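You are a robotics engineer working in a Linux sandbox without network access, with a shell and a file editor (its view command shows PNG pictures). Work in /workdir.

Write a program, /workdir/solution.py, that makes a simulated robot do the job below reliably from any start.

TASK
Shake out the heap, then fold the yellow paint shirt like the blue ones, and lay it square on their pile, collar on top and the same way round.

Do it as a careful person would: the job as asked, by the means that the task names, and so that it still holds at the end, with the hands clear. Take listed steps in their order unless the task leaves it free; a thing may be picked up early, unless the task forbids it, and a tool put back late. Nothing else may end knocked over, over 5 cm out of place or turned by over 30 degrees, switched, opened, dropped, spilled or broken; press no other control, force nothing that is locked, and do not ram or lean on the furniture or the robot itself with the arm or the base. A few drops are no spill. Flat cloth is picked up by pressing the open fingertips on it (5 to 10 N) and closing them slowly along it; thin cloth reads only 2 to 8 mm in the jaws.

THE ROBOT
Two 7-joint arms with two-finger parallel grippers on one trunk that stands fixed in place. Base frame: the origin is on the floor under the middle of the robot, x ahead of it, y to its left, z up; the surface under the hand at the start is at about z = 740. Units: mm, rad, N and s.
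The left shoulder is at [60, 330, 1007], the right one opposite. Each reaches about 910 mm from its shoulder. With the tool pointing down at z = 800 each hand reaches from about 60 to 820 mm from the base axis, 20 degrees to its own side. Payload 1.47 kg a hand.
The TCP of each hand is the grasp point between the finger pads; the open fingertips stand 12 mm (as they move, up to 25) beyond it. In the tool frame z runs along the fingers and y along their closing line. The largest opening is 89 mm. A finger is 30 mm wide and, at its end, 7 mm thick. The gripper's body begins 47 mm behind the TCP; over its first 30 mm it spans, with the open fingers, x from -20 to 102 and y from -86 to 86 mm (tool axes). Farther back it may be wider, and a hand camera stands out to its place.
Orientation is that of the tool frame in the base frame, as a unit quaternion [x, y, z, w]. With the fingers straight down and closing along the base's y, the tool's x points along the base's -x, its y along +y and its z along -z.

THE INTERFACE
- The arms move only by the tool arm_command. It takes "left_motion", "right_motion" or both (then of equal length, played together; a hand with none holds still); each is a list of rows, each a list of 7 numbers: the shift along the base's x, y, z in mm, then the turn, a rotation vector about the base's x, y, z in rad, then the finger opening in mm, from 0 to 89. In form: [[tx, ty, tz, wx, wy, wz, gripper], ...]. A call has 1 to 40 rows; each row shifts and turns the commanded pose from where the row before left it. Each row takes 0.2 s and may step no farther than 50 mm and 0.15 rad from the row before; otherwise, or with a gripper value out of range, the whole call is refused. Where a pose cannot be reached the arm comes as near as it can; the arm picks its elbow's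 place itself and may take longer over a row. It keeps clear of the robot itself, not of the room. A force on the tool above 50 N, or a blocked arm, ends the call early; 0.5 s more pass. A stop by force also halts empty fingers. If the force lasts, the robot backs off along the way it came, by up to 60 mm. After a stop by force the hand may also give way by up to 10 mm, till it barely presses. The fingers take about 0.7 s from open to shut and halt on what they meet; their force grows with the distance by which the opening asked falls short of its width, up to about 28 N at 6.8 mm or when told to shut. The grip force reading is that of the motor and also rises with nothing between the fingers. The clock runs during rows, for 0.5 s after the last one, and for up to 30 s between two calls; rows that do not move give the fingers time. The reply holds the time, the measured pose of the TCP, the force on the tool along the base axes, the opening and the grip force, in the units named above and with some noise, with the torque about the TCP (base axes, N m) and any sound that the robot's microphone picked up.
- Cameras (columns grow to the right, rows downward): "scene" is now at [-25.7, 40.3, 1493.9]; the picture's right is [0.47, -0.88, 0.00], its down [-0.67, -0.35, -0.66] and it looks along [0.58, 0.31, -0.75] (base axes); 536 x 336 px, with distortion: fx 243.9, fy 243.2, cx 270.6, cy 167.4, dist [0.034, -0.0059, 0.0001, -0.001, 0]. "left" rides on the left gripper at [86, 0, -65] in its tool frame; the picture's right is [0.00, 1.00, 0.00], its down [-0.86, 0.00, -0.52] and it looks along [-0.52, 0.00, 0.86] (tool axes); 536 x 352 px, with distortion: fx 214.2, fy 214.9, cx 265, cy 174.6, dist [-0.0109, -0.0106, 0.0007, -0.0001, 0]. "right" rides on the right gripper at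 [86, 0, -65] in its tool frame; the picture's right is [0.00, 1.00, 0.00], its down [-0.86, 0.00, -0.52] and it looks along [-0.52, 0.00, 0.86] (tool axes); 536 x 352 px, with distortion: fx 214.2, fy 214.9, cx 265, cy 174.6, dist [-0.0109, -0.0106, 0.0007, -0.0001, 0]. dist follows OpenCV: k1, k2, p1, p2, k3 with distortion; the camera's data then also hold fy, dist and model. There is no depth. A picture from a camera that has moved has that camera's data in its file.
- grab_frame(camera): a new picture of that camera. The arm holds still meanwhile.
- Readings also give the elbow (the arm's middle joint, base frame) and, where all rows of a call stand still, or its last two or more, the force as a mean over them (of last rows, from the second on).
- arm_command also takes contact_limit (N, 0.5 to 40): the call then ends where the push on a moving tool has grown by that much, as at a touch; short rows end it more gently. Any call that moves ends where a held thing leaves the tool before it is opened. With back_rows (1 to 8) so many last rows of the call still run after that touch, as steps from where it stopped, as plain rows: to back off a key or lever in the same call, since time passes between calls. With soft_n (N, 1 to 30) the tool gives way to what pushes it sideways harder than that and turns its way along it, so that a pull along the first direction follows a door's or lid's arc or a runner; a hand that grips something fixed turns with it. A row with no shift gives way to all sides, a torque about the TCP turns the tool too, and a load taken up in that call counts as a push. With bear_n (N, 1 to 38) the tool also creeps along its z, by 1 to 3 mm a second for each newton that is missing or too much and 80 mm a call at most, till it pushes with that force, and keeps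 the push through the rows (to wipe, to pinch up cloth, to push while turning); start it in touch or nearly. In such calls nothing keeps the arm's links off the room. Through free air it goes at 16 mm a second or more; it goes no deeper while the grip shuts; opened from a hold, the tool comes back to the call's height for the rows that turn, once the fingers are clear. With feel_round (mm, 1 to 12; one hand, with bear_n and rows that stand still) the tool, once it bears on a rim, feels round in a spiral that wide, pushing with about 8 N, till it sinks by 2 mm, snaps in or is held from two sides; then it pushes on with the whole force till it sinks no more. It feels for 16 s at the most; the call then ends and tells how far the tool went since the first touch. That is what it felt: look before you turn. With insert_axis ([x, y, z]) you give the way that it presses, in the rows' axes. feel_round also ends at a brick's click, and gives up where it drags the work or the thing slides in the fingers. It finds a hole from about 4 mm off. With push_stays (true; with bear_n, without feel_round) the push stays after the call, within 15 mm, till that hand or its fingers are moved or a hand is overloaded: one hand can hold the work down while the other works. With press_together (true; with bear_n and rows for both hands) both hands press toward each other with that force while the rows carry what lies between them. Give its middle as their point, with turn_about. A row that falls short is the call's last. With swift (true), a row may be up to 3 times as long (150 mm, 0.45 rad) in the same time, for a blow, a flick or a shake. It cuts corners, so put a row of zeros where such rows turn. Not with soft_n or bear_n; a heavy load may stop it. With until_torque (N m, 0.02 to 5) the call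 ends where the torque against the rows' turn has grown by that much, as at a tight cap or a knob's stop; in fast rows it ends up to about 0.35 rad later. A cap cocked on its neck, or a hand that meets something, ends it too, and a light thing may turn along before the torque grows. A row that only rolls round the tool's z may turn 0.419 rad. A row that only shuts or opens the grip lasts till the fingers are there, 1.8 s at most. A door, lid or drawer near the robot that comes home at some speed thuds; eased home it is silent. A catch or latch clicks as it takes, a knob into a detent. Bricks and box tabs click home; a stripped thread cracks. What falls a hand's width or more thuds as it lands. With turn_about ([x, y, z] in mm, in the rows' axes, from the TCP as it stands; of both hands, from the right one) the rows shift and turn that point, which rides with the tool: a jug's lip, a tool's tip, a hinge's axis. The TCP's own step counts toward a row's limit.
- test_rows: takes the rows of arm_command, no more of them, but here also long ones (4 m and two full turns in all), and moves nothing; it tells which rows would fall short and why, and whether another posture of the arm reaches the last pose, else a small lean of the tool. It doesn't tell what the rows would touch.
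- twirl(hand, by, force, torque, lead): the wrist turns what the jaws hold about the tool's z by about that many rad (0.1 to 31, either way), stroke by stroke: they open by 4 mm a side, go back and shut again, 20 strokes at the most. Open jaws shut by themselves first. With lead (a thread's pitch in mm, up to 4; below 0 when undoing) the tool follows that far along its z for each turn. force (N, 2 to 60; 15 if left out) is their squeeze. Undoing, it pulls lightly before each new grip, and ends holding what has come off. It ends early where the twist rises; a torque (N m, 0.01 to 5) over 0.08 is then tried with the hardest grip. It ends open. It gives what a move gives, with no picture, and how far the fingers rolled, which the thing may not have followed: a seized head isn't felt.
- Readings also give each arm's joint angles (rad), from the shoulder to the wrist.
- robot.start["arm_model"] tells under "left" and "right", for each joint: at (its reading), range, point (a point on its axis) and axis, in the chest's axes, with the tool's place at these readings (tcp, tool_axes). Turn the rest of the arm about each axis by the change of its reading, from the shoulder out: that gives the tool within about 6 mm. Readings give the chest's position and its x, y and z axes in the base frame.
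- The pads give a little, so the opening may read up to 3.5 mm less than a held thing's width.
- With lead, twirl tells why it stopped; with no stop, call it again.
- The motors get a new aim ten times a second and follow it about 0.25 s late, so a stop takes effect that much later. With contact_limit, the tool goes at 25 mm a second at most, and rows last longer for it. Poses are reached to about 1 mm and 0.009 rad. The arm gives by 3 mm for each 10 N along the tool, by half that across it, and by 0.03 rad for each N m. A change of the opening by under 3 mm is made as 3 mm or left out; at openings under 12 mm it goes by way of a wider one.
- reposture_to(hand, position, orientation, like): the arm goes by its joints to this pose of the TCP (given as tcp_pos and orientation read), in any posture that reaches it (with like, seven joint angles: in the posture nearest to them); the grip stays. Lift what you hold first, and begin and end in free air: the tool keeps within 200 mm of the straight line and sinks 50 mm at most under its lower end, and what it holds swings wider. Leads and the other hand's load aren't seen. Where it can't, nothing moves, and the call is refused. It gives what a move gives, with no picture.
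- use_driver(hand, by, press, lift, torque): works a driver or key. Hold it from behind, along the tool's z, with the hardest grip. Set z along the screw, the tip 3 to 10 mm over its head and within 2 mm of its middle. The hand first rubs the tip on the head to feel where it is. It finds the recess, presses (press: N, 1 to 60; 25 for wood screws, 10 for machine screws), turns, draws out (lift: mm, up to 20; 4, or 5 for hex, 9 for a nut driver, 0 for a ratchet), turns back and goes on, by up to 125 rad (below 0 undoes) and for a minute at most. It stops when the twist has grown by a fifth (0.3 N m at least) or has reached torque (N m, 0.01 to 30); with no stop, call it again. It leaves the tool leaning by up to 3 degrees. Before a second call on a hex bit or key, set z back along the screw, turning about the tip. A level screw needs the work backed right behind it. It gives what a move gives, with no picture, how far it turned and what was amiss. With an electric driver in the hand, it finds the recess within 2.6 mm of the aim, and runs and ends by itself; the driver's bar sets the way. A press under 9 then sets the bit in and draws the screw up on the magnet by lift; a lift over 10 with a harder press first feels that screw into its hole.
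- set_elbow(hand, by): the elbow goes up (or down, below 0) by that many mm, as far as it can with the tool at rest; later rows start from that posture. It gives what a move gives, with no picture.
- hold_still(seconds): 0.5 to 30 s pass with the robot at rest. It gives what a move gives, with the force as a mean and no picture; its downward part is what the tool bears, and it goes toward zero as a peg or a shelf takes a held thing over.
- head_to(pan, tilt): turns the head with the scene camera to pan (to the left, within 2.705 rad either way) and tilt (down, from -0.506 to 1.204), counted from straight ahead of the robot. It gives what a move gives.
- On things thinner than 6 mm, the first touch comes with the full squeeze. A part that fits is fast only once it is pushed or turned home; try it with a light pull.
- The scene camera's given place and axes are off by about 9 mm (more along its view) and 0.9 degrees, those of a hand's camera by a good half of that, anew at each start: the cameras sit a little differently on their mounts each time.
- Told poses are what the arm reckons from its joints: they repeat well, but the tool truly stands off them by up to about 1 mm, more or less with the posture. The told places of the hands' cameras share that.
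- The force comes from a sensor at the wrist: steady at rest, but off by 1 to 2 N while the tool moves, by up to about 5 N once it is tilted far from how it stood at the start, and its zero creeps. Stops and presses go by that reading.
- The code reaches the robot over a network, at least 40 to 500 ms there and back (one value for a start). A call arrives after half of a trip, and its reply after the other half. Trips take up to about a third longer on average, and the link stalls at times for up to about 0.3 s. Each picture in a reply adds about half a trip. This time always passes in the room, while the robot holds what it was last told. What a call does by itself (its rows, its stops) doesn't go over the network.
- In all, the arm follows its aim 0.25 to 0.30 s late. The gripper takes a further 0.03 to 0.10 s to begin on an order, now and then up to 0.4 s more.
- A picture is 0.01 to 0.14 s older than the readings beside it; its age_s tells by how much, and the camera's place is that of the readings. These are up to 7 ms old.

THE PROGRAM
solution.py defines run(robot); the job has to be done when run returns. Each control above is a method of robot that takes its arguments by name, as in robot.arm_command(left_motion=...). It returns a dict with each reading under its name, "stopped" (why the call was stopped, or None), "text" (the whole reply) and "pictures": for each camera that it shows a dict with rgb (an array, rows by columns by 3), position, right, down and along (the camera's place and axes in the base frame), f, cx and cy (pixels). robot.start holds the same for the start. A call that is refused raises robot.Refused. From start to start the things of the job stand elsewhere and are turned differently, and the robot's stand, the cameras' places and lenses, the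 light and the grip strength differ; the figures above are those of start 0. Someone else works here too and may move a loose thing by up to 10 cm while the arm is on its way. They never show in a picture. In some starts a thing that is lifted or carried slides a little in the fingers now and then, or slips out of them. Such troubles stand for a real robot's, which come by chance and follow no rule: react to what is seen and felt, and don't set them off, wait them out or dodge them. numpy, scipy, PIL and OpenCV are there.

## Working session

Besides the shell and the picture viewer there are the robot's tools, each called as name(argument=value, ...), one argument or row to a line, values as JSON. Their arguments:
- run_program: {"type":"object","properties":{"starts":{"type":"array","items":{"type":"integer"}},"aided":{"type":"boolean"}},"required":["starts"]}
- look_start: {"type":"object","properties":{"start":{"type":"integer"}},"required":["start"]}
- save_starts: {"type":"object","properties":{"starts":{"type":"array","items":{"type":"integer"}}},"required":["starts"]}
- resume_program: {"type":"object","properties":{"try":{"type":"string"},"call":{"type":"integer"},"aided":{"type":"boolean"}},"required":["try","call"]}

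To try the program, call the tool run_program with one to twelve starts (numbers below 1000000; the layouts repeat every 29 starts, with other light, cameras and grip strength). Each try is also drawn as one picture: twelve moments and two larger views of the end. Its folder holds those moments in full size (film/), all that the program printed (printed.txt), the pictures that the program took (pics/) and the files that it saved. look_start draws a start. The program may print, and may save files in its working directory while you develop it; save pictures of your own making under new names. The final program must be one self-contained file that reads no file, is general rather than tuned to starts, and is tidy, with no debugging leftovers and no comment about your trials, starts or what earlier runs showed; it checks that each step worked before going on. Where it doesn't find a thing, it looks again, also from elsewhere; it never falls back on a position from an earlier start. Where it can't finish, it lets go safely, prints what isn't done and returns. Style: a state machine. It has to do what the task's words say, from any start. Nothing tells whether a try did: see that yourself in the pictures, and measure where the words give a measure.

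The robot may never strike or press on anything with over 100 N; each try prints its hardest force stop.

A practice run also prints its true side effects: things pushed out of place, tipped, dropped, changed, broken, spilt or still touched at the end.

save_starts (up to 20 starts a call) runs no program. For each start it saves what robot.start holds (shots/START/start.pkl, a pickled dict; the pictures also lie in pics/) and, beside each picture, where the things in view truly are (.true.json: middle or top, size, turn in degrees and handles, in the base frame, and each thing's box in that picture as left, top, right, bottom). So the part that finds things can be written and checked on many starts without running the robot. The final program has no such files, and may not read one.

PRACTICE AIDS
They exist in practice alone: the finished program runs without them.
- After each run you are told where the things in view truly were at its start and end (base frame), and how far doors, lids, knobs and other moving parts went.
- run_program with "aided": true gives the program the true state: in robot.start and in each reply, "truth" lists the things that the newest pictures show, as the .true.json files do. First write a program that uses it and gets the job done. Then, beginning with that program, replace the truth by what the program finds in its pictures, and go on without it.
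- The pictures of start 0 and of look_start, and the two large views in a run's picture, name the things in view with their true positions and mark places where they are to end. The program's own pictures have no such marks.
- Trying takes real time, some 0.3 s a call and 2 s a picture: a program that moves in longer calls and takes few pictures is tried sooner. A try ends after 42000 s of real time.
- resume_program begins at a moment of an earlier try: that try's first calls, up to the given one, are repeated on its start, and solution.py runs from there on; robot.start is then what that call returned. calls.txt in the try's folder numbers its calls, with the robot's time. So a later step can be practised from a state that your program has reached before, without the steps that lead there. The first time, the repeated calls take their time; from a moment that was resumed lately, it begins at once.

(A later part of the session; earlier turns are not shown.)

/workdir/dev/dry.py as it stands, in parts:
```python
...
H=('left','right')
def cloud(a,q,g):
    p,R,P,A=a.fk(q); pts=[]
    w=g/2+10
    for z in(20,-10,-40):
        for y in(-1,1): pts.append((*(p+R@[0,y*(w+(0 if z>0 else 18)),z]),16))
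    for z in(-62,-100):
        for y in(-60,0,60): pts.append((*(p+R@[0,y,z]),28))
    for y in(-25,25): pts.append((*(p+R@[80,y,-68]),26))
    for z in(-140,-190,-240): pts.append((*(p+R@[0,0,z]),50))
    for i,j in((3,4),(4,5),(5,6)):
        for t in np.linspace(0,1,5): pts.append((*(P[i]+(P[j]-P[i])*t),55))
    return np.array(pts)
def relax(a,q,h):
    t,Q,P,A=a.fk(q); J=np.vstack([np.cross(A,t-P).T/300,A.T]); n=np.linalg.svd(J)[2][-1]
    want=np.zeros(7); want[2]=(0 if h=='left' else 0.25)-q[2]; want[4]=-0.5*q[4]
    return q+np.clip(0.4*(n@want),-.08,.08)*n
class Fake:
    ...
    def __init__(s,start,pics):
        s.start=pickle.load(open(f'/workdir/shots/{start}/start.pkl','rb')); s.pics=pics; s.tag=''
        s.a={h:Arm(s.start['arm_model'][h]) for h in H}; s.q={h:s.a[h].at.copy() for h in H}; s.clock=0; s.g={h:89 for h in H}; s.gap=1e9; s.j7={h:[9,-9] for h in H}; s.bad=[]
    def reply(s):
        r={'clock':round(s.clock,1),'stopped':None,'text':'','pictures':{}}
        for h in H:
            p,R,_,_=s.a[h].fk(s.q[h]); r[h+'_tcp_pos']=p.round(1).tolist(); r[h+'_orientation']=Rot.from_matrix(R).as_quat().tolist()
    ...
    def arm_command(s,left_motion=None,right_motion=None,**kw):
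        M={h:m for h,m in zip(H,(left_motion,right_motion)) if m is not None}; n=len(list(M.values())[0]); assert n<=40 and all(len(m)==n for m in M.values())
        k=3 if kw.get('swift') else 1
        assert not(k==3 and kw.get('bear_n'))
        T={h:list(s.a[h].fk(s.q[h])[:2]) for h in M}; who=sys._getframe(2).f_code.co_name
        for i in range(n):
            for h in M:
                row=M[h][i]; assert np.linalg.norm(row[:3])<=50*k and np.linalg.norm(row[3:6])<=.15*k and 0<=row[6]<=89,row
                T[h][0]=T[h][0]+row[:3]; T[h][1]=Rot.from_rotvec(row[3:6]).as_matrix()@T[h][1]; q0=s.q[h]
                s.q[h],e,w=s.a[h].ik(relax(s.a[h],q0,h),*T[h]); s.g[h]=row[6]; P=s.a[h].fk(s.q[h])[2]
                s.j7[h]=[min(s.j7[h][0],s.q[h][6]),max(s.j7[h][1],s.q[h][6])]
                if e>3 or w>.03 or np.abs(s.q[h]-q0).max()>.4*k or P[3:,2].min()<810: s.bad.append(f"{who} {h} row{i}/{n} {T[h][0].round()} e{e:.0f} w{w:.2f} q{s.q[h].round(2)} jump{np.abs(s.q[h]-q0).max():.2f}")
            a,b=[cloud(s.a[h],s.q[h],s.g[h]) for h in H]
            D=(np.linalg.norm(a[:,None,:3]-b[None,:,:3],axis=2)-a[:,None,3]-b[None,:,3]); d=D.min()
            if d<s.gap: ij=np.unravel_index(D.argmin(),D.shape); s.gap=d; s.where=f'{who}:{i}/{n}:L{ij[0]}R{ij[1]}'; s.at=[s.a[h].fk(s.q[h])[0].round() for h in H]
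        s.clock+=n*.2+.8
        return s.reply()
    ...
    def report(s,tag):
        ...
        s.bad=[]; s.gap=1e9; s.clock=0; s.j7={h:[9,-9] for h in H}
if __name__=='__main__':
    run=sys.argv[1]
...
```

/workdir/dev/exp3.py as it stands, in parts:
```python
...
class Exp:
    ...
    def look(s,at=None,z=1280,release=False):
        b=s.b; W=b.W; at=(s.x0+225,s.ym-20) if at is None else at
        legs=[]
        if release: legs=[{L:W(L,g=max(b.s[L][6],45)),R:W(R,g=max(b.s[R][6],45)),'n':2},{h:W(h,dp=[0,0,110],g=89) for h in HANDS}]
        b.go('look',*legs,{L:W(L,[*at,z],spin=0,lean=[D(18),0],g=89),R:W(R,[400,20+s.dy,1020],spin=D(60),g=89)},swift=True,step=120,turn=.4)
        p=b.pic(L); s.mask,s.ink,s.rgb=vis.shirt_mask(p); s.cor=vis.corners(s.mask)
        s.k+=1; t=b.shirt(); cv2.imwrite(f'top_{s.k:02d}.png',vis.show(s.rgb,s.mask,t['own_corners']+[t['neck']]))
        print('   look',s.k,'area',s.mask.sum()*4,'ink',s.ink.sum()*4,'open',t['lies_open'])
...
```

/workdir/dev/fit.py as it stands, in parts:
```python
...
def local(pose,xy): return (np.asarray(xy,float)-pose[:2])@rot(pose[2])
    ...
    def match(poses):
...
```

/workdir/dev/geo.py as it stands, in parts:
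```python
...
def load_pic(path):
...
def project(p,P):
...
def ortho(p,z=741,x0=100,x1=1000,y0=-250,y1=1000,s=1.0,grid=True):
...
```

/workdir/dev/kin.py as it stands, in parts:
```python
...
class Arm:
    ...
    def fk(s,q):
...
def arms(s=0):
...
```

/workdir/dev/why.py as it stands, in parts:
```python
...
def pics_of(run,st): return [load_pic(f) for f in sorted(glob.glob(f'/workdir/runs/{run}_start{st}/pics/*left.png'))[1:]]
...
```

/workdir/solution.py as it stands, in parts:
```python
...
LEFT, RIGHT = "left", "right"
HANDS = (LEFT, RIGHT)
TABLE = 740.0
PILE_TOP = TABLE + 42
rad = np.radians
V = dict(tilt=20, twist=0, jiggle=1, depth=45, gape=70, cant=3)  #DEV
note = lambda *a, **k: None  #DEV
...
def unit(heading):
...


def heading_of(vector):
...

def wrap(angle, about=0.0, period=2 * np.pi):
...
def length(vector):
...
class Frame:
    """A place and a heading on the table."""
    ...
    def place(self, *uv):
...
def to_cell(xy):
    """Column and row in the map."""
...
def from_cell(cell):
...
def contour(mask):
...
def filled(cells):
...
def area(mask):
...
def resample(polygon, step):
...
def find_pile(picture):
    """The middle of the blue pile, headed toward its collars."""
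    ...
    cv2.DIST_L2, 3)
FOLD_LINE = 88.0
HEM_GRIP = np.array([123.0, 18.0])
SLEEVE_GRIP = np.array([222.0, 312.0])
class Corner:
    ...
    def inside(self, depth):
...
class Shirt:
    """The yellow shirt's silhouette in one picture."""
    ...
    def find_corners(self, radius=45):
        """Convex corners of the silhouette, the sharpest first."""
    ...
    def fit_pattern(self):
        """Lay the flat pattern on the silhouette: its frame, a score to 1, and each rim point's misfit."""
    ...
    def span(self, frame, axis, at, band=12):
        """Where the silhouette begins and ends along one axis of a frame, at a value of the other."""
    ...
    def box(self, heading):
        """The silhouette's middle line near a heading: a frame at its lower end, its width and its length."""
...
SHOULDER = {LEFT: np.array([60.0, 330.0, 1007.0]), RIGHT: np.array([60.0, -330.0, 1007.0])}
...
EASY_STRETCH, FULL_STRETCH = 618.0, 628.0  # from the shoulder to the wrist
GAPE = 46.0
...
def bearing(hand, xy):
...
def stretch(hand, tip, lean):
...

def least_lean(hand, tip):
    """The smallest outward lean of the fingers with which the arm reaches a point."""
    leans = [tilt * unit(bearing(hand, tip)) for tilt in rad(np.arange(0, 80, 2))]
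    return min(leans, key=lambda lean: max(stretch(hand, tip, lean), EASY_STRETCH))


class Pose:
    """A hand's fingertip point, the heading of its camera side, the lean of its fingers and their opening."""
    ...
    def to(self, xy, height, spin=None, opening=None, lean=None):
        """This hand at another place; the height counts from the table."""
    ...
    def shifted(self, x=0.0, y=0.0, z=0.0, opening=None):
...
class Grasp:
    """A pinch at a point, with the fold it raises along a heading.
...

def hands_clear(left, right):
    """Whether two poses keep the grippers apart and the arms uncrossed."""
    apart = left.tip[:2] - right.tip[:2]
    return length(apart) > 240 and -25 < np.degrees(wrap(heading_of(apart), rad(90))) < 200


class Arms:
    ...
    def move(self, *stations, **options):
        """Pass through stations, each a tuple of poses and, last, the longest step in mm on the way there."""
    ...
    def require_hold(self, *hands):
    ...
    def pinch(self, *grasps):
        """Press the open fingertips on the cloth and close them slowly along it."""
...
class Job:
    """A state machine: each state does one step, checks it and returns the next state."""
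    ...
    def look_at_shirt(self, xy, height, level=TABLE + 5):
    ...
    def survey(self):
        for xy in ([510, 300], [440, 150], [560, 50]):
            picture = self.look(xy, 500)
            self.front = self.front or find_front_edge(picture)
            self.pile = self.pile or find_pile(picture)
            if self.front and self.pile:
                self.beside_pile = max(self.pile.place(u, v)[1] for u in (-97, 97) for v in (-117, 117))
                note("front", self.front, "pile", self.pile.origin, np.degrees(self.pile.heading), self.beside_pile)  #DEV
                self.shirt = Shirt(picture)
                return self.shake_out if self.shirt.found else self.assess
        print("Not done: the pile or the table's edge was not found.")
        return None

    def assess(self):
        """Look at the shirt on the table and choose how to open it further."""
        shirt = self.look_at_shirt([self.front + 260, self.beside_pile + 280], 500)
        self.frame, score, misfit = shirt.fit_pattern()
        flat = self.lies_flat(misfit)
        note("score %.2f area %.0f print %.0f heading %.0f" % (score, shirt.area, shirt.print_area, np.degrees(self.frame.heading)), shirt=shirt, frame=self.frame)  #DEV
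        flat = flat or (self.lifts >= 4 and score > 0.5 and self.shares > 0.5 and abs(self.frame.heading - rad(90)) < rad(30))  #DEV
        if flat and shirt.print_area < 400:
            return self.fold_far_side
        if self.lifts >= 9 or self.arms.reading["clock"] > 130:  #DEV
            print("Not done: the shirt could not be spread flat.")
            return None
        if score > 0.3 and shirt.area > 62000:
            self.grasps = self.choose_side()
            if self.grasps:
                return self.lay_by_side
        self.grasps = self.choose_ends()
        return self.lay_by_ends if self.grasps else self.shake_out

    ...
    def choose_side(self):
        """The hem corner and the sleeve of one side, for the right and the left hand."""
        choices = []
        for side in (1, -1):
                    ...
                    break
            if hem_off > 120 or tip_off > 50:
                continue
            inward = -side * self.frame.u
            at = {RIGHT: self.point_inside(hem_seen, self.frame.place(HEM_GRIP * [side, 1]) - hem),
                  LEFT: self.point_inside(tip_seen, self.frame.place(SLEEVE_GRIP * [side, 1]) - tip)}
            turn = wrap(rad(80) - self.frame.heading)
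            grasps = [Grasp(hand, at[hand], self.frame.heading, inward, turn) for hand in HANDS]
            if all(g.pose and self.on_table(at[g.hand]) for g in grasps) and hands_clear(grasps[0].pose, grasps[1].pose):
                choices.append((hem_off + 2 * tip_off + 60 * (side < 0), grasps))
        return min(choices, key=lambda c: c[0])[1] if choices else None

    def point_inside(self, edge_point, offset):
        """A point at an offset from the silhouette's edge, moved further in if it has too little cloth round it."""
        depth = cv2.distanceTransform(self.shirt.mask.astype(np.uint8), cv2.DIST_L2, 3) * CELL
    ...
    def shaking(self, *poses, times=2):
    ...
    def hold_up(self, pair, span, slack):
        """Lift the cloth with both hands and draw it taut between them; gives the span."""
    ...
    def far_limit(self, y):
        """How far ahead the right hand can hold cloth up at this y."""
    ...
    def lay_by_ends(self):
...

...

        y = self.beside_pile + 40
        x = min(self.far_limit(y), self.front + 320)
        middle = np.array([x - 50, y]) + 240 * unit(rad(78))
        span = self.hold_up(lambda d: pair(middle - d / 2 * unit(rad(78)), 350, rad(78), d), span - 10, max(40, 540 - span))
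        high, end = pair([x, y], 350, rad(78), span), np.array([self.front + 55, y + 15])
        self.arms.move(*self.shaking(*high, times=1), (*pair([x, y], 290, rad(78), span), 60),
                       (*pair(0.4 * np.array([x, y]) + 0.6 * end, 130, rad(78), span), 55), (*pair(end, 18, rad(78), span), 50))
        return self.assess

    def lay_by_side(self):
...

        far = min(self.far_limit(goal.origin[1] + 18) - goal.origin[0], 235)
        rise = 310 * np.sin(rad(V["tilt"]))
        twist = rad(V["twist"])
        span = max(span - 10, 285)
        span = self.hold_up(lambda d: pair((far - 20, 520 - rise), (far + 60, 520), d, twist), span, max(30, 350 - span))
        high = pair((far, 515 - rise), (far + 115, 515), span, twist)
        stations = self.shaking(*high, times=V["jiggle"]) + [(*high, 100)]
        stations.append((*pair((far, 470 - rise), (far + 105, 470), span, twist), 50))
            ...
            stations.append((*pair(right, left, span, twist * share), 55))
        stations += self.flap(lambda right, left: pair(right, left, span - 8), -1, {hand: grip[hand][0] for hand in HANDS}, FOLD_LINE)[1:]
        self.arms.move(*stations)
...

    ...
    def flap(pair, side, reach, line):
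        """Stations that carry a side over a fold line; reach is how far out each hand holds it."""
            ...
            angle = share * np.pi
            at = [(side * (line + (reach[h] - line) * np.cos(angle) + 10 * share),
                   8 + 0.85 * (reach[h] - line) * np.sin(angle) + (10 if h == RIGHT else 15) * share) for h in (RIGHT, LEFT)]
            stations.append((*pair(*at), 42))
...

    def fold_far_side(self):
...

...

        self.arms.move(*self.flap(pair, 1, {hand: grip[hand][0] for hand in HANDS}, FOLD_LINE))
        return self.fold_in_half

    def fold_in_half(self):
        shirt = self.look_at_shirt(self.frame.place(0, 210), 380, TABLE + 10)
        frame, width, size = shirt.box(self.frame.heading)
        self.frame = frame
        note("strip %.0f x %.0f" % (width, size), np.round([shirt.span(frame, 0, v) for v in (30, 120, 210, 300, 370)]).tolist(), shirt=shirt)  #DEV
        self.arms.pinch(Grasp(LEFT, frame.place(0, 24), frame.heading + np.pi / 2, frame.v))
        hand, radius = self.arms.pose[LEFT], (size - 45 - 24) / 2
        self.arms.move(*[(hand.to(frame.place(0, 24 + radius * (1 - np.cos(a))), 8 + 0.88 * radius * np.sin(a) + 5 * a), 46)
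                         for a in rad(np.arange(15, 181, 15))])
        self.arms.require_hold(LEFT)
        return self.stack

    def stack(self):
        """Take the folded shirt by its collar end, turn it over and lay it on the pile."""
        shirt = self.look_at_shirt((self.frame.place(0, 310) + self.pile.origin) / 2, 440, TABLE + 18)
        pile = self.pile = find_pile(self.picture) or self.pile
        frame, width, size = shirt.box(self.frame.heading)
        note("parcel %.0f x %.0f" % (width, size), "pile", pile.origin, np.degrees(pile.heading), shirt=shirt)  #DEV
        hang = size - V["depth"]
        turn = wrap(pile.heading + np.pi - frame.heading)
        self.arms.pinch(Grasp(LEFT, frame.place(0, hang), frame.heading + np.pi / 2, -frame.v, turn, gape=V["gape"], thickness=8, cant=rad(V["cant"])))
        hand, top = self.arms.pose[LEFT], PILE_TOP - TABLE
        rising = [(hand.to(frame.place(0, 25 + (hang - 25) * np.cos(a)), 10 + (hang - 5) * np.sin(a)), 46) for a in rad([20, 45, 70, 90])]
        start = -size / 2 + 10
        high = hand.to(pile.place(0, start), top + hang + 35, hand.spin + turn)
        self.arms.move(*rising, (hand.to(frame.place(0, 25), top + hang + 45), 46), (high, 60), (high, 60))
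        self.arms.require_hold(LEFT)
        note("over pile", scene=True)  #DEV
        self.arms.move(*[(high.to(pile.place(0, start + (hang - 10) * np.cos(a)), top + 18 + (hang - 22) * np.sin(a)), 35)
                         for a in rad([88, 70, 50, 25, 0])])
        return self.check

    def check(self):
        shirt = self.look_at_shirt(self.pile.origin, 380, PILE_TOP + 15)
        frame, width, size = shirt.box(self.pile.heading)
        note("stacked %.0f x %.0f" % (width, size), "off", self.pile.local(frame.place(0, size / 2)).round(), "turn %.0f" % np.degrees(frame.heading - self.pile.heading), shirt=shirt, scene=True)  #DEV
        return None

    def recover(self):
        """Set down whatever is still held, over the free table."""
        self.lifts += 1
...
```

```bash
cd /workdir/dev && cat > flapstat.py <<'EOF'
from why import *
run=sys.argv[1]
for spec in sys.argv[2:]:
    st,k=map(int,spec.split(':'))
    pics=pics_of(run,st); F=Fake(st%29,pics[:1]); J=S.Job(F); J.survey()
    sh=S.Shirt(pics[k]); fr,sc,m=sh.fit_pattern()
    goal=S.Frame([max(J.front+135,385),J.beside_pile+55],np.radians(88))
    t=pickle.load(open(f'/workdir/runs/{run}_start{st}/truth_{k:02d}.pkl','rb'))
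    loc=lambda t,fr: [np.r_[fr.local(p[:2]),p[2]-740].round().astype(int).tolist() for p in t['own_corners']+[t['neck']]]
    print(spec,'frame in goal',goal.local(fr.origin).round(),'%.0f'%np.degrees(fr.heading),'near',[round(sh.span(fr,0,v)[0]) for v in(30,130,220,300,380)],loc(t,fr))
    try:
        t=pickle.load(open(f'/workdir/runs/{run}_start{st}/truth_{k+1:02d}.pkl','rb')); s2=S.Shirt(pics[k+1],750)
        print('      after',[np.round(s2.span(fr,0,v)).astype(int).tolist() for v in(30,130,220,300,380)],loc(t,fr),t['top_z'])
        t=pickle.load(open(f'/workdir/runs/{run}_start{st}/truth_{k+2:02d}.pkl','rb')); print('      parcel',loc(t,fr),t['top_z'],t['size'] if 'size' in t else t.keys())
    except Exception as e: print(e)
EOF
python3 flapstat.py 007 0:5 1:4 4:5 9:4 11:4 11:6 17:4 | cut -c1-220
```

```text
0:5 frame in goal [-13.  -6.] 90 near [-87, -79, -68, -58, -59] [[140, 6, 10], [-51, 7, 4], [80, 314, 19], [241, 314, 4], [2, 410, 2]]
      after [[-81, 101], [-73, 95], [-63, 88], [-56, 85], [-53, 81]] [[53, 1, 14], [-46, 7, 4], [61, 314, 21], [-18, 316, 23], [8, 411, 2]] 785.0
      parcel [[7, 306, 14], [-18, 391, 22], [61, 314, 19], [-25, 314, 22], [8, 411, 2]] 798.0 dict_keys(['name', 'centre', 'corners', 'top_z', 'own_corners', 'lies_open', 'neck'])
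1:4 frame in goal [-10. -16.] 90 near [-89, -79, -69, -63, -61] [[143, 0, 12], [-44, 5, 6], [89, 320, 18], [234, 306, 13], [4, 416, 2]]
      after [[-85, 93], [-75, 93], [-65, 87], [-57, 85], [-55, 83]] [[53, -10, 17], [-41, 4, 6], [67, 316, 21], [-41, 298, 25], [14, 420, 2]] 770.0
      parcel [[5, 341, 28], [-46, 398, 18], [69, 314, 18], [-46, 298, 18], [15, 419, 2]] 800.0 dict_keys(['name', 'centre', 'corners', 'top_z', 'own_corners', 'lies_open', 'neck'])
4:5 frame in goal [  3. -10.] 92 near [-109, -95, -79, -67, -65] [[144, -1, 13], [-62, 6, 18], [64, 329, 16], [241, 319, 7], [1, 411, 2]]
      after [[-101, 91], [-89, 94], [-75, 91], [-64, 93], [-58, 91]] [[42, -2, 14], [-56, 4, 18], [67, 327, 15], [-42, 308, 24], [9, 413, 2]] 773.0
      parcel [[0, 330, 21], [-29, 416, 13], [67, 328, 13], [-47, 308, 17], [9, 414, 2]] 794.0 dict_keys(['name', 'centre', 'corners', 'top_z', 'own_corners', 'lies_open', 'neck'])
9:4 frame in goal [  3. -10.] 90 near [-98, -85, -74, -73, -72] [[153, 12, 9], [-50, 10, 10], [71, 338, 21], [241, 322, 3], [3, 423, 2]]
      after [[-90, 104], [-81, 99], [-70, 95], [-66, 92], [-64, 90]] [[63, 3, 9], [-43, 8, 10], [69, 337, 17], [-34, 317, 25], [10, 424, 3]] 771.0
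      parcel [[30, 366, 15], [-24, 376, 11], [71, 337, 12], [-38, 318, 20], [10, 424, 3]] 792.0 dict_keys(['name', 'centre', 'corners', 'top_z', 'own_corners', 'lies_open', 'neck'])
11:4 frame in goal [  3. -12.] 92 near [-87, -80, -69, -61, -61] [[151, 9, 6], [-49, 1, 8], [73, 318, 15], [238, 311, 1], [2, 415, 2]]
      after [[-89, 154], [-78, 155], [-65, 210], [-58, 241], [-59, 136]] [[-41, 1, 10], [140, 4, 2], [238, 271, 9], [78, 339, 13], [20, 396, 2]] 782.0
      parcel [[139, -12, 3], [-56, 2, 7], [96, 320, 9], [245, 304, 1], [8, 412, 2]] 765.0 dict_keys(['name', 'centre', 'corners', 'top_z', 'own_corners', 'lies_open', 'neck'])
11:6 frame in goal [ -1. -15.] 89 near [-86, -79, -70, -66, -65] [[144, -4, 3], [-52, 2, 7], [87, 327, 9], [237, 316, 1], [-4, 415, 2]]
      after [[-80, 100], [-77, 97], [-68, 95], [-62, 92], [-59, 91]] [[65, -13, 6], [-46, -2, 7], [74, 320, 18], [-16, 312, 26], [4, 417, 2]] 770.0
      parcel [[48, 391, 6], [-28, 410, 31], [75, 320, 13], [-26, 311, 21], [4, 416, 2]] 800.0 dict_keys(['name', 'centre', 'corners', 'top_z', 'own_corners', 'lies_open', 'neck'])
17:4 frame in goal [19.  1.] 97 near [-104, -86, -68, -48, -38] [[140, 5, 4], [-63, 1, 2], [106, 310, 15], [237, 312, 1], [-1, 417, 2]]
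      after [[-92, 109], [-75, 102], [-62, 97], [-45, 91], [-34, 89]] [[64, -6, 14], [-54, -3, 2], [61, 299, 25], [-28, 305, 26], [5, 419, 2]] 778.0
      parcel [[33, 359, 21], [10, 367, 33], [63, 298, 21], [-31, 302, 19], [4, 418, 2]] 789.0 dict_keys(['name', 'centre', 'corners', 'top_z', 'own_corners', 'lies_open', 'neck'])
```

```bash
cd /workdir && ls runs/007_start4/pics | head -40 | tr '\n' ' '; python3 - <<'EOF'
import sys; sys.path[:0]=['/workdir/dev']
import re,json,glob,pickle,cv2,numpy as np
from geo import *; from kin import Arm
ims=[]
for st in (4,1,9):
    d=f'/workdir/runs/007_start{st}'; L=open(d+'/detail.txt').read().split('\n')
    S0=pickle.load(open(f'/workdir/shots/{st}/start.pkl','rb')); A=Arm(S0['arm_model']['right'])
    q={};n=0
    for l in L:
        m=re.match(r'\[(\d+)\]',l)
        if m: n=int(m[1])
        if l.strip().startswith('r ['): q[n]=json.loads(l.split(' q ')[1])
    for f in sorted(glob.glob(d+'/pics/*scene.png'))[1:][::2][:3]:
        n=int(f.split('/')[-1][:3]); p=load_pic(f); qq=q[max(k for k in q if k<=n)]
        t,R,P,_=A.fk(qq); s=4
        c=project(p,t+R@[0,0,-120]); x0,y0=int(np.clip(c[0]-60,0,416)),int(np.clip(c[1]-55,0,226))
        im=cv2.resize(p['rgb'][y0:y0+110,x0:x0+120,::-1],None,fx=s,fy=s,interpolation=cv2.INTER_CUBIC)
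        for x in(-100,-50,0,50,100):
            for z in(0,-50,-100,-150,-200,-250):
                u=(project(p,t+R@[x,0,z])-[x0,y0]+.5)*s; cv2.circle(im,tuple(u.astype(int).tolist()),2,(0,0,255) if x>0 else (255,0,0) if x<0 else (0,200,0),-1)
        ims.append(im)
cv2.imwrite('/workdir/dev/v.png',np.vstack([np.hstack(ims[i:i+3]) for i in (0,3,6)]))
EOF
```

```text
000_left.json 000_left.png 000_right.json 000_right.png 000_scene.json 000_scene.png 002_left.json 002_left.png 011_left.json 011_left.png 019_scene.json 019_scene.png 023_left.json 023_left.png 030_scene.json 030_scene.png 034_left.json 034_left.png 041_scene.json 041_scene.png 045_left.json 045_left.png 052_scene.json 052_scene.png 056_left.json 056_left.png 063_left.json 063_left.png 069_left.json 069_left.png 074_scene.json 074_scene.png 077_left.json 077_left.png 078_scene.json 078_scene.png 
```

View /workdir/dev/v.png

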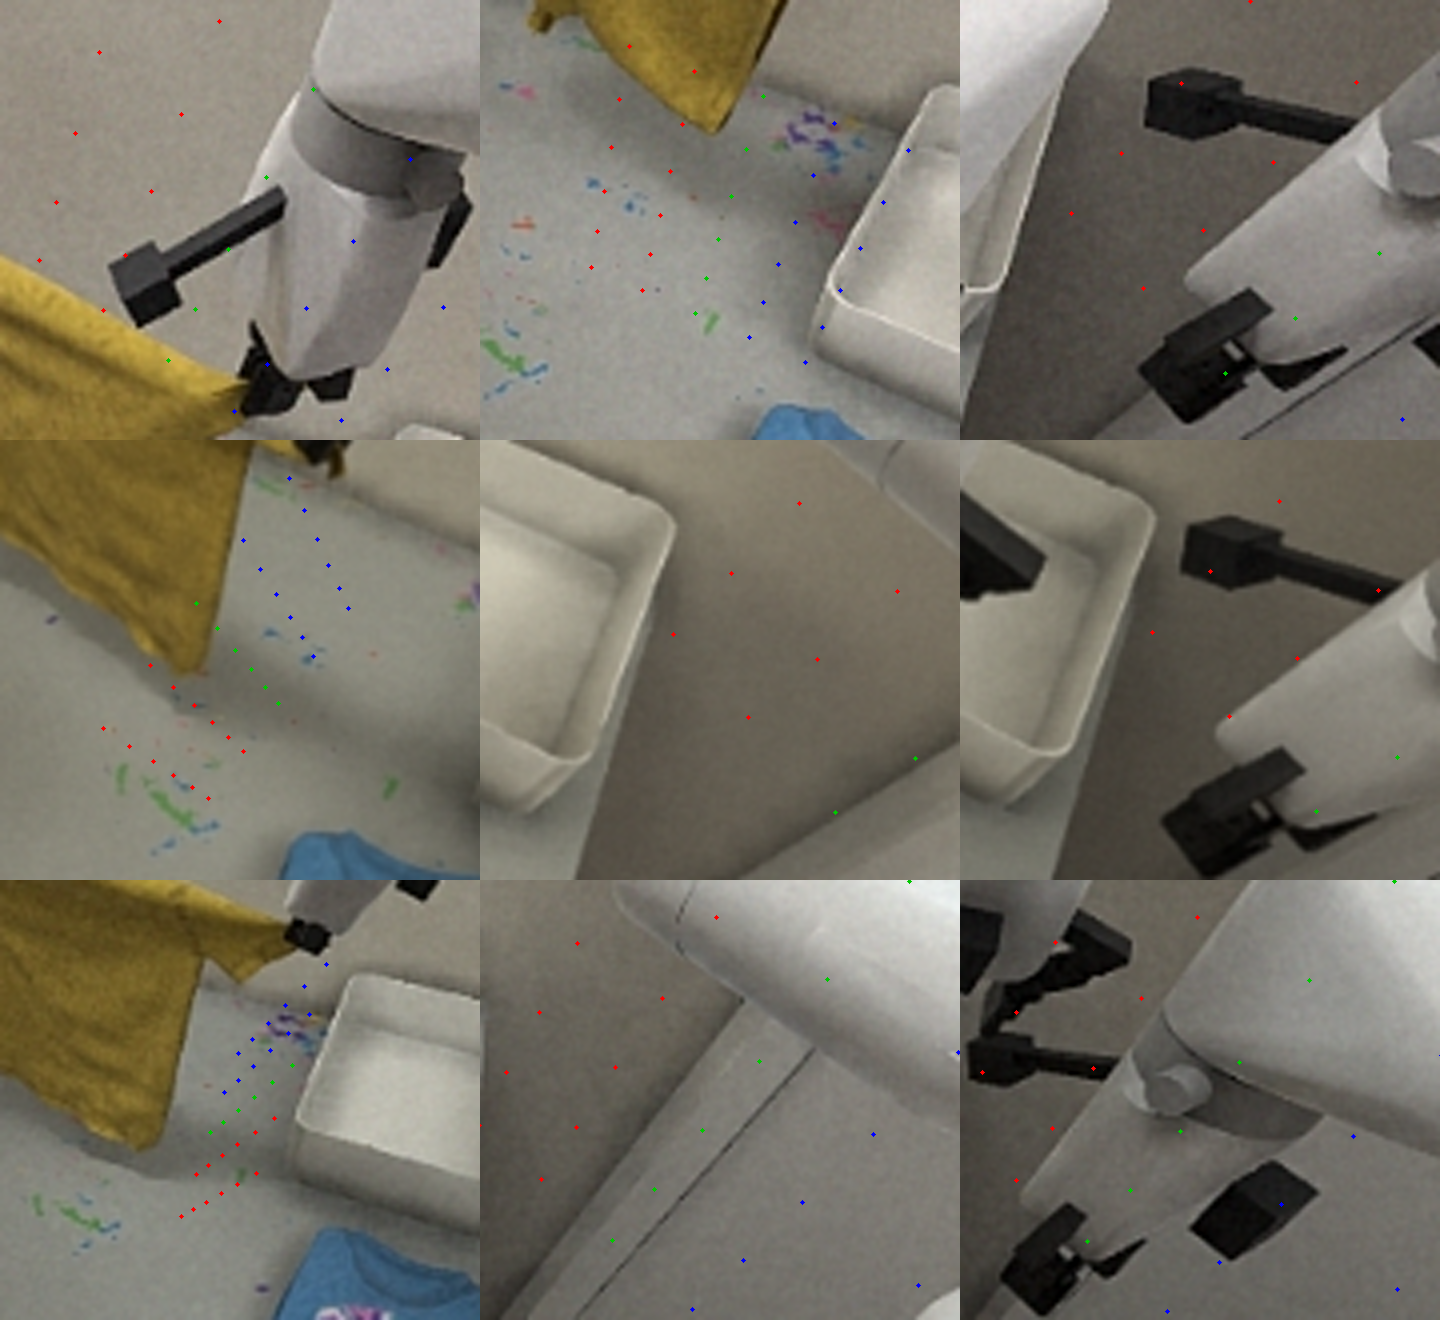

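```bash
cd /workdir && cp solution.py dev/exp4.py
python3 - <<'EOF'
s=open('solution.py').read()
def rep(a,b,n=1):
    global s
    assert s.count(a)>=1,a
    s=s.replace(a,b) if n==0 else s.replace(a,b,n)
rep('V = dict(tilt=20, twist=0, jiggle=1, depth=45, gape=70, cant=3)  #DEV','V = dict(end=1, depth=42, gape=68, cant=6, swing=70, hold=0)  #DEV')
rep('FOLD_LINE = 88.0\n','')
rep('''def least_lean(hand, tip):
    """The smallest outward lean of the fingers with which the arm reaches a point."""
    leans = [tilt * unit(bearing(hand, tip)) for tilt in rad(np.arange(0, 80, 2))]
    return min(leans, key=lambda lean: max(stretch(hand, tip, lean), EASY_STRETCH))
''','''def least_lean(hand, tip, wanted=(0, 0), limit=EASY_STRETCH):
    """The lean of the fingers nearest to a wanted one with which the arm reaches a point."""
    leans = [wanted + tilt * unit(bearing(hand, tip)) for tilt in rad(np.arange(0, 80, 2))]
    return min(leans, key=lambda lean: max(stretch(hand, tip, lean), limit))
''')
rep('''def hands_clear(left, right):''','''class Pair:
    """Both hands side by side on one edge of the folded cloth, leaning away from each other."""

    def __init__(self, middle, across, half, inward, gape=GAPE, cant=0.0, thickness=6.0):
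        self.half, self.grasps, self.tilt = half, [], {}
        for hand, side, tilts in ((LEFT, 1, [-16]), (RIGHT, -1, range(22, 41, 3))):
            for tilt in rad(tilts):
                height = thickness + 3 + 15 * abs(np.sin(tilt)) + gape / 2 * np.sin(cant)
                tip = [*(middle + side * half * unit(across) - inward * gape / 2), TABLE + height]
                lean = tilt * unit(across) + cant * inward
                if stretch(hand, tip, lean) <= FULL_STRETCH:
                    break
            grasp = Grasp(hand, middle, across)
            grasp.pose, grasp.sweep = Pose(hand, tip, wrap(across, rad(45)), gape, least_lean(hand, tip, lean, FULL_STRETCH)), inward
            self.grasps.append(grasp)

    def at(self, middle, across, height, roll=0.0, tilts=(-16, 22)):
        """The shut hands elsewhere; roll leans the fingers to the left of the line from the right hand to the left."""
        poses = []
        for hand, side, tilt in zip(HANDS, (1, -1), rad(tilts)):
            tip = [*(middle + side * self.half * unit(across)), TABLE + height]
            lean = tilt * unit(across) + roll * unit(across + np.pi / 2)
            poses.append(Pose(hand, tip, wrap(across, rad(45)), 0, least_lean(hand, tip, lean, FULL_STRETCH)))
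        return poses


def hands_clear(left, right):''')
rep('length(apart) > 240 and -25 < np.degrees(wrap(heading_of(apart), rad(90))) < 200','length(apart) > 232 and -25 < np.degrees(wrap(heading_of(apart), rad(90))) < 205')
rep('''self.beside_pile = max(self.pile.place(u, v)[1] for u in (-97, 97) for v in (-117, 117))''','''self.beside_pile = max(105, *(self.pile.place(u, v)[1] for u in (-97, 97) for v in (-117, 117)))''')
rep('''        flat = flat or (self.lifts >= 4 and score > 0.5''','''        flat = flat or (self.lifts >= 3 and score > 0.5''')
rep('''self.arms.reading["clock"] > 130''','''self.arms.reading["clock"] > 115''')
# side choice
rep('''            if hem_off > 120 or tip_off > 50:
                continue
            inward = -side * self.frame.u
            at = {RIGHT: self.point_inside(hem_seen, self.frame.place(HEM_GRIP * [side, 1]) - hem),
                  LEFT: self.point_inside(tip_seen, self.frame.place(SLEEVE_GRIP * [side, 1]) - tip)}
''','''            inward = -side * self.frame.u
            at = {RIGHT: self.point_inside(hem_seen, self.frame.place(HEM_GRIP * [side, 1]) - hem),
                  LEFT: self.point_inside(tip_seen, self.frame.place(SLEEVE_GRIP * [side, 1]) - tip)}
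            if tip_off > 22:
                ends = [c for c in self.shirt.corners if length(c.place - tip) < 90 and side * self.frame.local(c.place)[0] > 180]
                if ends:
                    end = max(ends, key=lambda c: side * self.frame.local(c.place)[0])
                    at[LEFT], tip_off = end.inside(30), min(tip_off, 45)
            if hem_off > 120 or tip_off > 50:
                continue
''')
rep('''        y = self.beside_pile + 40
        x = min(self.far_limit(y), self.front + 320)
        middle = np.array([x - 50, y]) + 240 * unit(rad(78))
        span = self.hold_up(lambda d: pair(middle - d / 2 * unit(rad(78)), 350, rad(78), d), span - 10, max(40, 540 - span))
        high, end = pair([x, y], 350, rad(78), span), np.array([self.front + 55, y + 15])
        self.arms.move(*self.shaking(*high, times=1), (*pair([x, y], 290, rad(78), span), 60),
                       (*pair(0.4 * np.array([x, y]) + 0.6 * end, 130, rad(78), span), 55), (*pair(end, 18, rad(78), span), 50))
''','''        end = np.array([self.front + 60, self.beside_pile + 45])
        heading = min(rad(np.arange(78, 63, -2)),
                      key=lambda a: max(length(Frame(end, a).place(285, 125) - SHOULDER[RIGHT][:2]), 800))
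        start = end + min(265, self.far_limit(end[1] - 50) - end[0]) * unit(heading - np.pi / 2)
        middle = start - [50, 0] + 240 * unit(heading)
        span = self.hold_up(lambda d: pair(middle - d / 2 * unit(heading), 350, heading, d), span - 10, max(40, 540 - span))
        self.arms.move(*self.shaking(*pair(start, 350, heading, span), times=1), (*pair(start, 300, heading, span), 60),
                       (*pair(0.4 * start + 0.6 * end, 135, heading, span), 55), (*pair(end, 18, heading, span), 50))
''')
rep('''        rise = 310 * np.sin(rad(V["tilt"]))
        twist = rad(V["twist"])
''','''        rise, twist = 90, 0
''')
rep('times=V["jiggle"]','times=1')
rep('''-1, {hand: grip[hand][0] for hand in HANDS}, FOLD_LINE)[1:]''','''-1, {hand: grip[hand][0] for hand in HANDS}, {LEFT: 117, RIGHT: 81})[1:]''')
rep('''            at = [(side * (line + (reach[h] - line) * np.cos(angle) + 10 * share),
                   8 + 0.85 * (reach[h] - line) * np.sin(angle)''','''            at = [(side * (line[h] + (reach[h] - line[h]) * np.cos(angle) + 10 * share),
                   8 + 0.85 * (reach[h] - line[h]) * np.sin(angle)''')
rep('''        self.arms.move(*self.flap(pair, 1, {hand: grip[hand][0] for hand in HANDS}, FOLD_LINE))
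        return self.fold_in_half
''','''        line = {LEFT: 97 + (shirt.span(frame, 0, 330)[0] + 93) / 2, RIGHT: 81 + (shirt.span(frame, 0, 30)[0] + 90) / 2}
        self.arms.move(*self.flap(pair, 1, {hand: grip[hand][0] for hand in HANDS}, line))
        return self.fold_in_half
''')
a=s.index('    def fold_in_half(self):'); b=s.index('    def check(self):')
s=s[:a]+'''    def fold_in_half(self):
        shirt = self.look_at_shirt(self.frame.place(0, 210), 380, TABLE + 10)
        frame, width, size = shirt.box(self.frame.heading)
        self.frame = frame
        note("strip %.0f x %.0f" % (width, size), np.round([shirt.span(frame, 0, v) for v in (30, 120, 210, 300, 370)]).tolist(), shirt=shirt)  #DEV
        if V["end"] in (1, 4):
            a, b, way = (24, size - 42, 1) if V["end"] == 1 else (size - 36, 22, -1)
            self.arms.pinch(Grasp(LEFT, frame.place(0, a), frame.heading + np.pi / 2, way * frame.v))
            hand, radius = self.arms.pose[LEFT], (b - a) / 2
            self.arms.move(*[(hand.to(frame.place(0, a + radius * (1 - np.cos(t))), 8 + 0.88 * abs(radius) * np.sin(t) + 7 * t), 46)
                             for t in rad(np.arange(15, 181, 15))])
            self.arms.require_hold(LEFT)
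            self.frame = Frame(frame.place(0, 200 if V["end"] == 1 else 0), frame.heading)
            return self.turn_parcel if V["end"] == 1 else self.stack
        across = frame.heading - np.pi / 2
        pair = Pair(frame.place(0, 24), across, np.ptp(shirt.span(frame, 0, 25)) / 2 - 24, frame.v, cant=rad(3))
        self.arms.pinch(*pair.grasps)
        drag = frame.place(0, 200)[1] - self.beside_pile - 60
        a, b = 24 - drag, size - 42 - drag
        radius = (b - a) / 2
        stations = [(*pair.at(frame.place(0, 15), across, 45), 40), (*pair.at(frame.place(0, -25), across, 75), 40), (*pair.at(frame.place(0, a + 6), across, 75), 40)]
        stations += [(*pair.at(frame.place(0, a + radius * (1 - np.cos(t))), across, 8 + 0.88 * radius * np.sin(t) + 8 * t), 46)
                     for t in rad(np.arange(45, 181, 15))]
        self.arms.move(*stations)
        self.arms.require_hold(*HANDS)
        self.frame = Frame(frame.place(0, 200 - drag), frame.heading)
        return self.turn_parcel if V["end"] == 2 else self.stack

    def look_at_parcel(self):
        shirt = self.look_at_shirt(self.frame.place(0, 110), 400, TABLE + 14)
        self.pile = find_pile(self.picture) or self.pile
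        frame, width, size = shirt.box(self.frame.heading)
        self.frame = frame
        note("parcel %.0f x %.0f" % (width, size), frame.origin.round(), "%.0f" % np.degrees(frame.heading), "pile", self.pile.origin.round(), "%.0f" % np.degrees(self.pile.heading), shirt=shirt)  #DEV
        return frame, width, size

    def turn_parcel(self):
        """Draw the folded shirt by its fold toward the pile and swing it round, so that both hands reach its collar end."""
        frame, width, size = self.look_at_parcel()
        swing, grip = rad(V["swing"]), np.array([V["hold"], 24])
        self.arms.pinch(Grasp(LEFT, frame.place(grip), frame.heading + np.pi / 2, frame.v, swing, gape=52, thickness=8, cant=rad(4)))
        hand = self.arms.pose[LEFT]
        pivot = frame.place(0, 173 - max(frame.origin[1] - self.beside_pile - 60, 0))
        frames = [Frame(pivot - (173 + 25 * t / swing) * unit(frame.heading + t), frame.heading + t) for t in np.linspace(0, swing, 8)]
        self.arms.move((hand.shifted(z=14), 30), *[(hand.to(f.place(grip), 18, hand.spin + f.heading - frame.heading), 30) for f in frames])
        self.arms.require_hold(LEFT)
        self.frame = frames[-1]
        return self.stack

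    def stack(self):
        """Take the folded shirt by two corners and lay it on the pile."""
        frame, width, size = self.look_at_parcel()
        shirt, pile, top = self.shirt, self.pile, PILE_TOP - TABLE
        across, goal = frame.heading - np.pi / 2, pile.heading + np.pi / 2
        if V["end"] in (1, 2):
            edge, way, depth = np.mean([shirt.span(frame, 1, u)[1] for u in (-70, 70)]), -1, V["depth"]
            hang, grip = edge - depth, edge - depth
        else:
            depth = V["depth"] if V["end"] == 4 else 26
            edge, way = np.mean([shirt.span(frame, 1, u)[0] for u in (-70, 70)]), 1
            hang, grip = size - edge - depth, edge + depth
        sides = shirt.span(frame, 0, grip)
        pair = Pair(frame.place(np.mean(sides), grip), across, np.ptp(sides) / 2 - 22, way * frame.v,
                    V["gape"] if V["end"] != 3 else 52, rad(V["cant"]), 8)
        self.arms.pinch(*pair.grasps)
        high = top + hang + 30
        stations = [(*pair.at(frame.place(0, grip + way * 10), across, 60), 40), (*pair.at(frame.place(0, grip + way * 50), across, hang - 40), 40)]
        beside = (frame.place(0, grip + way * 50) + pile.origin + [0, 200]) / 2
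        stations += [(*pair.at(beside, (across + goal) / 2, high), 40)]
        self.arms.move(*stations)
        self.arms.require_hold(*HANDS)
        note("hanging", scene=True)  #DEV
        if V["end"] == 3:
            far = -size / 2 + depth + hang
            path = [(far + 25, high, 0), (far + 20, top + hang - 5, 0), (far - 25, top + hang - 35, 0), (far - 90, top + hang - 85, -8),
                    (far - hang + 25, top + 50, -16), (far - hang - 4, top + 16, -20)]
        else:
            near = -size / 2
            path = [(near - 15, high, 0), (near - 15, top + hang - 18, 0), (near + 70, top + hang - 35, 5), (near + hang - 45, top + 85, 12),
                    (near + hang + 2, top + 20, 18)]
        self.arms.move(*[(*pair.at(pile.place(0, v), goal, h, rad(roll)), 35) for v, h, roll in path])
        self.arms.require_hold(*HANDS)
        note("laid", scene=True)  #DEV
        return self.check

'''+s[b:]
open('solution.py','w').write(s)
d=open('dev/dry.py').read()
a=d.index('def cloud'); b=d.index('def relax')
d=d[:a]+'''def cloud(a,q,g):
    p,R,P,A=a.fk(q); pts=[]
    for z,y,r in((17,g/2+3,9),(-10,g/2+8,15),(-40,g/2+16,18),(-62,g/2+24,18)):
        for sg in(-1,1):
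            for x in(-6,6): pts.append((*(p+R@[x,sg*y,z]),r))
    for z in(-75,-105,-135):
        for y in(-22,22): pts.append((*(p+R@[0,y,z]),34))
    pts.append((*(p+R@[87,0,-66]),19)); pts.append((*(p+R@[62,0,-95]),10))
    for z in(-70,-105): pts.append((*(p+R@[-52,0,z]),20))
    for z in(-170,-210,-250): pts.append((*(p+R@[0,0,z]),46))
    for i,j,r in((3,4,50),(4,5,46),(5,6,50)):
        for t in np.linspace(0,1,5): pts.append((*(P[i]+(P[j]-P[i])*t),r))
    return np.array(pts)
'''+d[b:]
d=d.replace("            D=(np.linalg.norm","""            for h,c in zip(H,(a,b)):
                t=c[:29]; own=(np.hypot(t[:,0]-60,t[:,1]-S.SHOULDER[h][1])-t[:,3]-75)[t[:,2]<1130]
                if len(own) and own.min()<10: s.bad.append(f'{who} {h} near own base {own.min():.0f} row{i}/{n} q{s.q[h].round(2)}')
                low=t[16:]; low=low[low[:,2]-low[:,3]<S.TABLE+92]
                if s.basket is not None and len(low) and (np.abs(low[:,:2]-s.basket)<low[:,3:]+[155,135]).all(1).any(): s.bad.append(f'{who} {h} BASKET row{i}/{n}')
                if len(low) and (low[:,2]-low[:,3]).min()<S.TABLE+12: s.bad.append(f'{who} {h} TABLE row{i}/{n}')
                if s.pile is not None and len(low) and ((np.abs(s.pile.local(low[:,:2]))<low[:,3:]+[95,115]).all(1)&(low[:,2]-low[:,3]<S.PILE_TOP+6)).any(): s.bad.append(f'{who} {h} PILE row{i}/{n}')
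            D=(np.linalg.norm""")
d=d.replace("s.pics=pics; s.tag=''","""s.pics=pics; s.tag=''
        th=sum([json.load(open(f'/workdir/shots/{start}/pics/000_{c}.true.json'))['things'] for c in('scene','left','right')],[])
        P=max([t for t in th if 'folded' in t['name']],key=lambda t:t['centre'][2]); s.pile=S.Frame(P['centre'][:2],np.radians(P['yaw']+90))
        c=[t for t in th if 'yellow' in t['name']][0]['centre']; s.front=250+round((c[0]-525)/50)*50; s.dy=round((c[1]-420)/50)*50
        B=[t for t in th if 'basket' in t['name']]; s.basket=np.array(B[0]['centre'][:2] if B else [s.front+490,s.dy+15])""")
open('dev/dry.py','w').write(d)
EOF
cat > dev/synth.py <<'EOF'
"""End-game dry run on drawn silhouettes, over all layouts."""
from dry import *
import cv2
def shirt_from(poly):
    sh=S.Shirt.__new__(S.Shirt); sh.found=True
    sh.mask=S.filled(np.round(S.to_cell(poly)).astype(np.int32)); sh.area=S.area(sh.mask); sh.print_area=0
    sh.edge=S.resample(S.from_cell(S.contour(sh.mask)[:,0]),4); sh.corners=sh.find_corners(); return sh
STRIP=np.array([(-90,0),(90,0),(93,405),(57,422),(0,412),(-57,422),(-93,405)])
PARCEL=np.array([(-92,0),(92,0),(93,205),(57,222),(0,212),(-57,222),(-93,205)])
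def setup(st):
    F=Fake(st,[None]); J=S.Job(F); J.front=F.front; J.pile=F.pile
    J.beside_pile=max(105,*(J.pile.place(u,v)[1] for u in(-97,97) for v in(-117,117)))
    S.find_pile=lambda p: None
    def look(xy,height,level=0):
        J.picture=J.look(xy,height); J.shirt=shirt_from(J.poly()); return J.shirt
    J.look_at_shirt=look
    return F,J
if __name__=='__main__':
  for end in map(int,sys.argv[1].split(',')):
    S.V['end']=end
    for st in map(int,sys.argv[2:]):
        F,J=setup(st); J.frame=S.Frame([max(J.front+135,385),J.beside_pile+45],np.radians(90))
        J.poly=lambda: J.frame.place(STRIP); J.look([400,400],400); F.bad=[]; F.gap=1e9
        nxt=J.fold_in_half()
        J.poly=lambda: J.frame.place(PARCEL if end!=4 else PARCEL*[1,-1]+[0,222])
        while nxt!=J.check: nxt=nxt()
        J.look(J.pile.origin,380); F.report(f'V{end} {st}')
EOF
cd dev && python3 synth.py 1,2,3,4 0 9 14 17 24 3 | sed 's/array//g' | cut -c1-230
```

```text
V1 0 clock 44 gap 31(look:1/10:L24R22) {'left': [-0.7, 2.2], 'right': [-2.1, 0.3]} [([483.,  98., 827.]), ([463., -57., 826.])] bad 0
V1 9 clock 44 gap -0(look:7/10:L2R22) {'left': [-0.5, 2.2], 'right': [-2.1, 0.0]} [([ 484.,  -25., 1109.]), ([ 428., -162., 1021.])] bad 0
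V1 14 clock 44 gap 32(stack:19/20:L24R22) {'left': [-0.9, 2.2], 'right': [-2.1, 0.2]} [([505., 195., 827.]), ([499.,  37., 826.])] bad 0
V1 17 clock 44 gap 32(stack:4/21:L24R22) {'left': [-0.8, 2.2], 'right': [-2.0, 0.3]} [([ 318.,  291., 1017.]), ([ 323.,  133., 1016.])] bad 0
V1 24 clock 45 gap -3(look:7/10:L3R13) {'left': [-0.6, 2.5], 'right': [-2.2, 0.3]} [([ 324.,  -96., 1109.]), ([ 399., -174., 1021.])] bad 0
V1 3 clock 44 gap 33(stack:19/20:L24R22) {'left': [-0.6, 2.3], 'right': [-2.0, 0.2]} [([553., 134., 827.]), ([550., -25., 826.])] bad 0
V2 0 clock 44 gap -3(look:3/10:L31R28) {'left': [-0.2, 2.2], 'right': [-2.1, 1.9]} [([458., 382., 929.]), ([317., 374., 929.])] bad 0
V2 9 clock 44 gap -3(look:3/10:L30R28) {'left': [-0.1, 2.2], 'right': [-2.1, 1.7]} [([558., 345., 929.]), ([409., 343., 928.])] bad 0
V2 14 clock 45 gap 7(fold_in_half:15/21:L31R28) {'left': [-0.4, 2.2], 'right': [-2.1, 1.8]} [([458., 329., 940.]), ([311., 329., 939.])] bad 0
V2 17 clock 45 gap 8(fold_in_half:15/21:L31R28) {'left': [-0.3, 2.2], 'right': [-2.0, 1.8]} [([458., 314., 940.]), ([311., 314., 939.])] bad 0
V2 24 clock 45 gap -3(look:7/10:L3R13) {'left': [-0.1, 2.5], 'right': [-2.2, 2.0]} [([ 324.,  -96., 1109.]), ([ 399., -174., 1021.])] bad 0
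V2 3 clock 44 gap 6(fold_in_half:15/21:L30R28) {'left': [-0.2, 2.3], 'right': [-2.0, 1.8]} [([507., 264., 940.]), ([359., 264., 939.])] bad 0
V3 0 clock 34 gap -3(look:3/10:L31R28) {'left': [-0.2, 2.2], 'right': [-2.1, 1.9]} [([458., 382., 929.]), ([317., 374., 929.])] bad 0
V3 9 clock 33 gap -3(look:3/10:L30R28) {'left': [-0.1, 2.2], 'right': [-2.5, 1.7]} [([558., 345., 929.]), ([409., 343., 928.])] bad 1
       stack right row22/23 [ 406. -103.  819.] e0 w0.00 q[ 0.5   0.04  0.29  2.57  1.88 -0.06 -2.55] jump0.72
V3 14 clock 34 gap 7(stack:6/11:L31R28) {'left': [-0.4, 2.2], 'right': [-2.1, 1.8]} [([462., 369., 960.]), ([320., 331., 959.])] bad 2
       stack right row21/23 [340.  44. 836.] e0 w0.00 q[ 0.85  0.07 -0.04  2.6  -0.72 -0.03  0.  ] jump0.70
       stack right row22/23 [325.  45. 819.] e0 w0.00 q[ 1.12  0.14 -0.34  2.5  -1.49 -0.05  0.76] jump0.77
V3 17 clock 34 gap 0(stack:6/12:L31R28) {'left': [-0.3, 2.2], 'right': [-3.1, 1.8]} [([451., 352., 955.]), ([311., 317., 954.])] bad 3
       stack left row20/22 [267. 155. 837.] e0 w0.00 q[ 0.24 -1.01  1.01  3.16  1.26  0.61  1.77] jump0.62
       stack right row21/22 [276.  -1. 819.] e0 w0.00 q[ 1.51  0.04 -0.35  2.5   2.47 -0.11 -3.05] jump1.39
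V3 24 clock 34 gap -22(look:9/10:L22R41) {'left': [-0.1, 3.1], 'right': [-3.1, 2.0]} [([ 298., -112., 1143.]), ([ 390., -170., 1034.])] bad 9
       stack right row20/23 [ 291. -193.  856.] e0 w0.00 q[ 0.06 -0.98  0.54  3.16  1.11  0.75 -1.94] jump0.42
       look right near own base 6 row2/10 q[ 1.56 -0.94 -0.61  3.02  2.1  -0.66 -2.95]
V3 3 clock 34 gap 6(stack:5/11:L31R28) {'left': [-0.2, 2.3], 'right': [-2.0, 1.8]} [([511., 297., 942.]), ([362., 280., 941.])] bad 1
       stack right row22/23 [375. -20. 819.] e0 w0.00 q[-0.    0.17  1.    2.61  1.2  -0.23 -1.85] jump0.59
V4 0 clock 32 gap 19(stack:3/19:L24R22) {'left': [-0.8, 2.2], 'right': [-2.1, 2.0]} [([ 366.,  215., 1017.]), ([ 297.,   84., 1016.])] bad 0
V4 9 clock 32 gap -0(look:7/10:L2R22) {'left': [-0.6, 2.2], 'right': [-2.1, 1.7]} [([ 485.,  -25., 1106.]), ([ 428., -162., 1018.])] bad 0
V4 14 clock 32 gap 12(stack:6/11:L31R28) {'left': [-1.0, 2.2], 'right': [-2.1, 1.9]} [([462., 370., 943.]), ([319., 333., 942.])] bad 0
V4 17 clock 32 gap 11(stack:6/12:L31R28) {'left': [-1.0, 2.2], 'right': [-2.0, 1.9]} [([452., 354., 938.]), ([309., 320., 937.])] bad 0
V4 24 clock 32 gap -4(look:7/10:L3R13) {'left': [-0.7, 2.5], 'right': [-2.2, 2.0]} [([ 324.,  -96., 1106.]), ([ 400., -174., 1021.])] bad 0
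V4 3 clock 32 gap 14(stack:5/11:L31R28) {'left': [-0.8, 2.3], 'right': [-2.0, 1.8]} [([512., 301., 925.]), ([362., 282., 924.])] bad 0
```

```bash
cd /workdir && python3 - <<'EOF'
import sys; sys.path[:0]=['/workdir/dev']
from geo import *; import glob
ims=[]
for s in (24,6,0,9):
    p=load_pic(f'shots/{s}/pics/000_right.png'); q=load_pic(f'shots/{s}/pics/000_scene.png')
    f=sorted(glob.glob(f'runs/007_start{s}/pics/*left.png'))[1]; l=load_pic(f)
    ims.append(np.vstack([ortho(x,0,0,1300,-1100,100,3.0) for x in (p,q,l)]))
cv2.imwrite('dev/v.png',np.hstack(ims))
EOF
```

```text
(no output)
```

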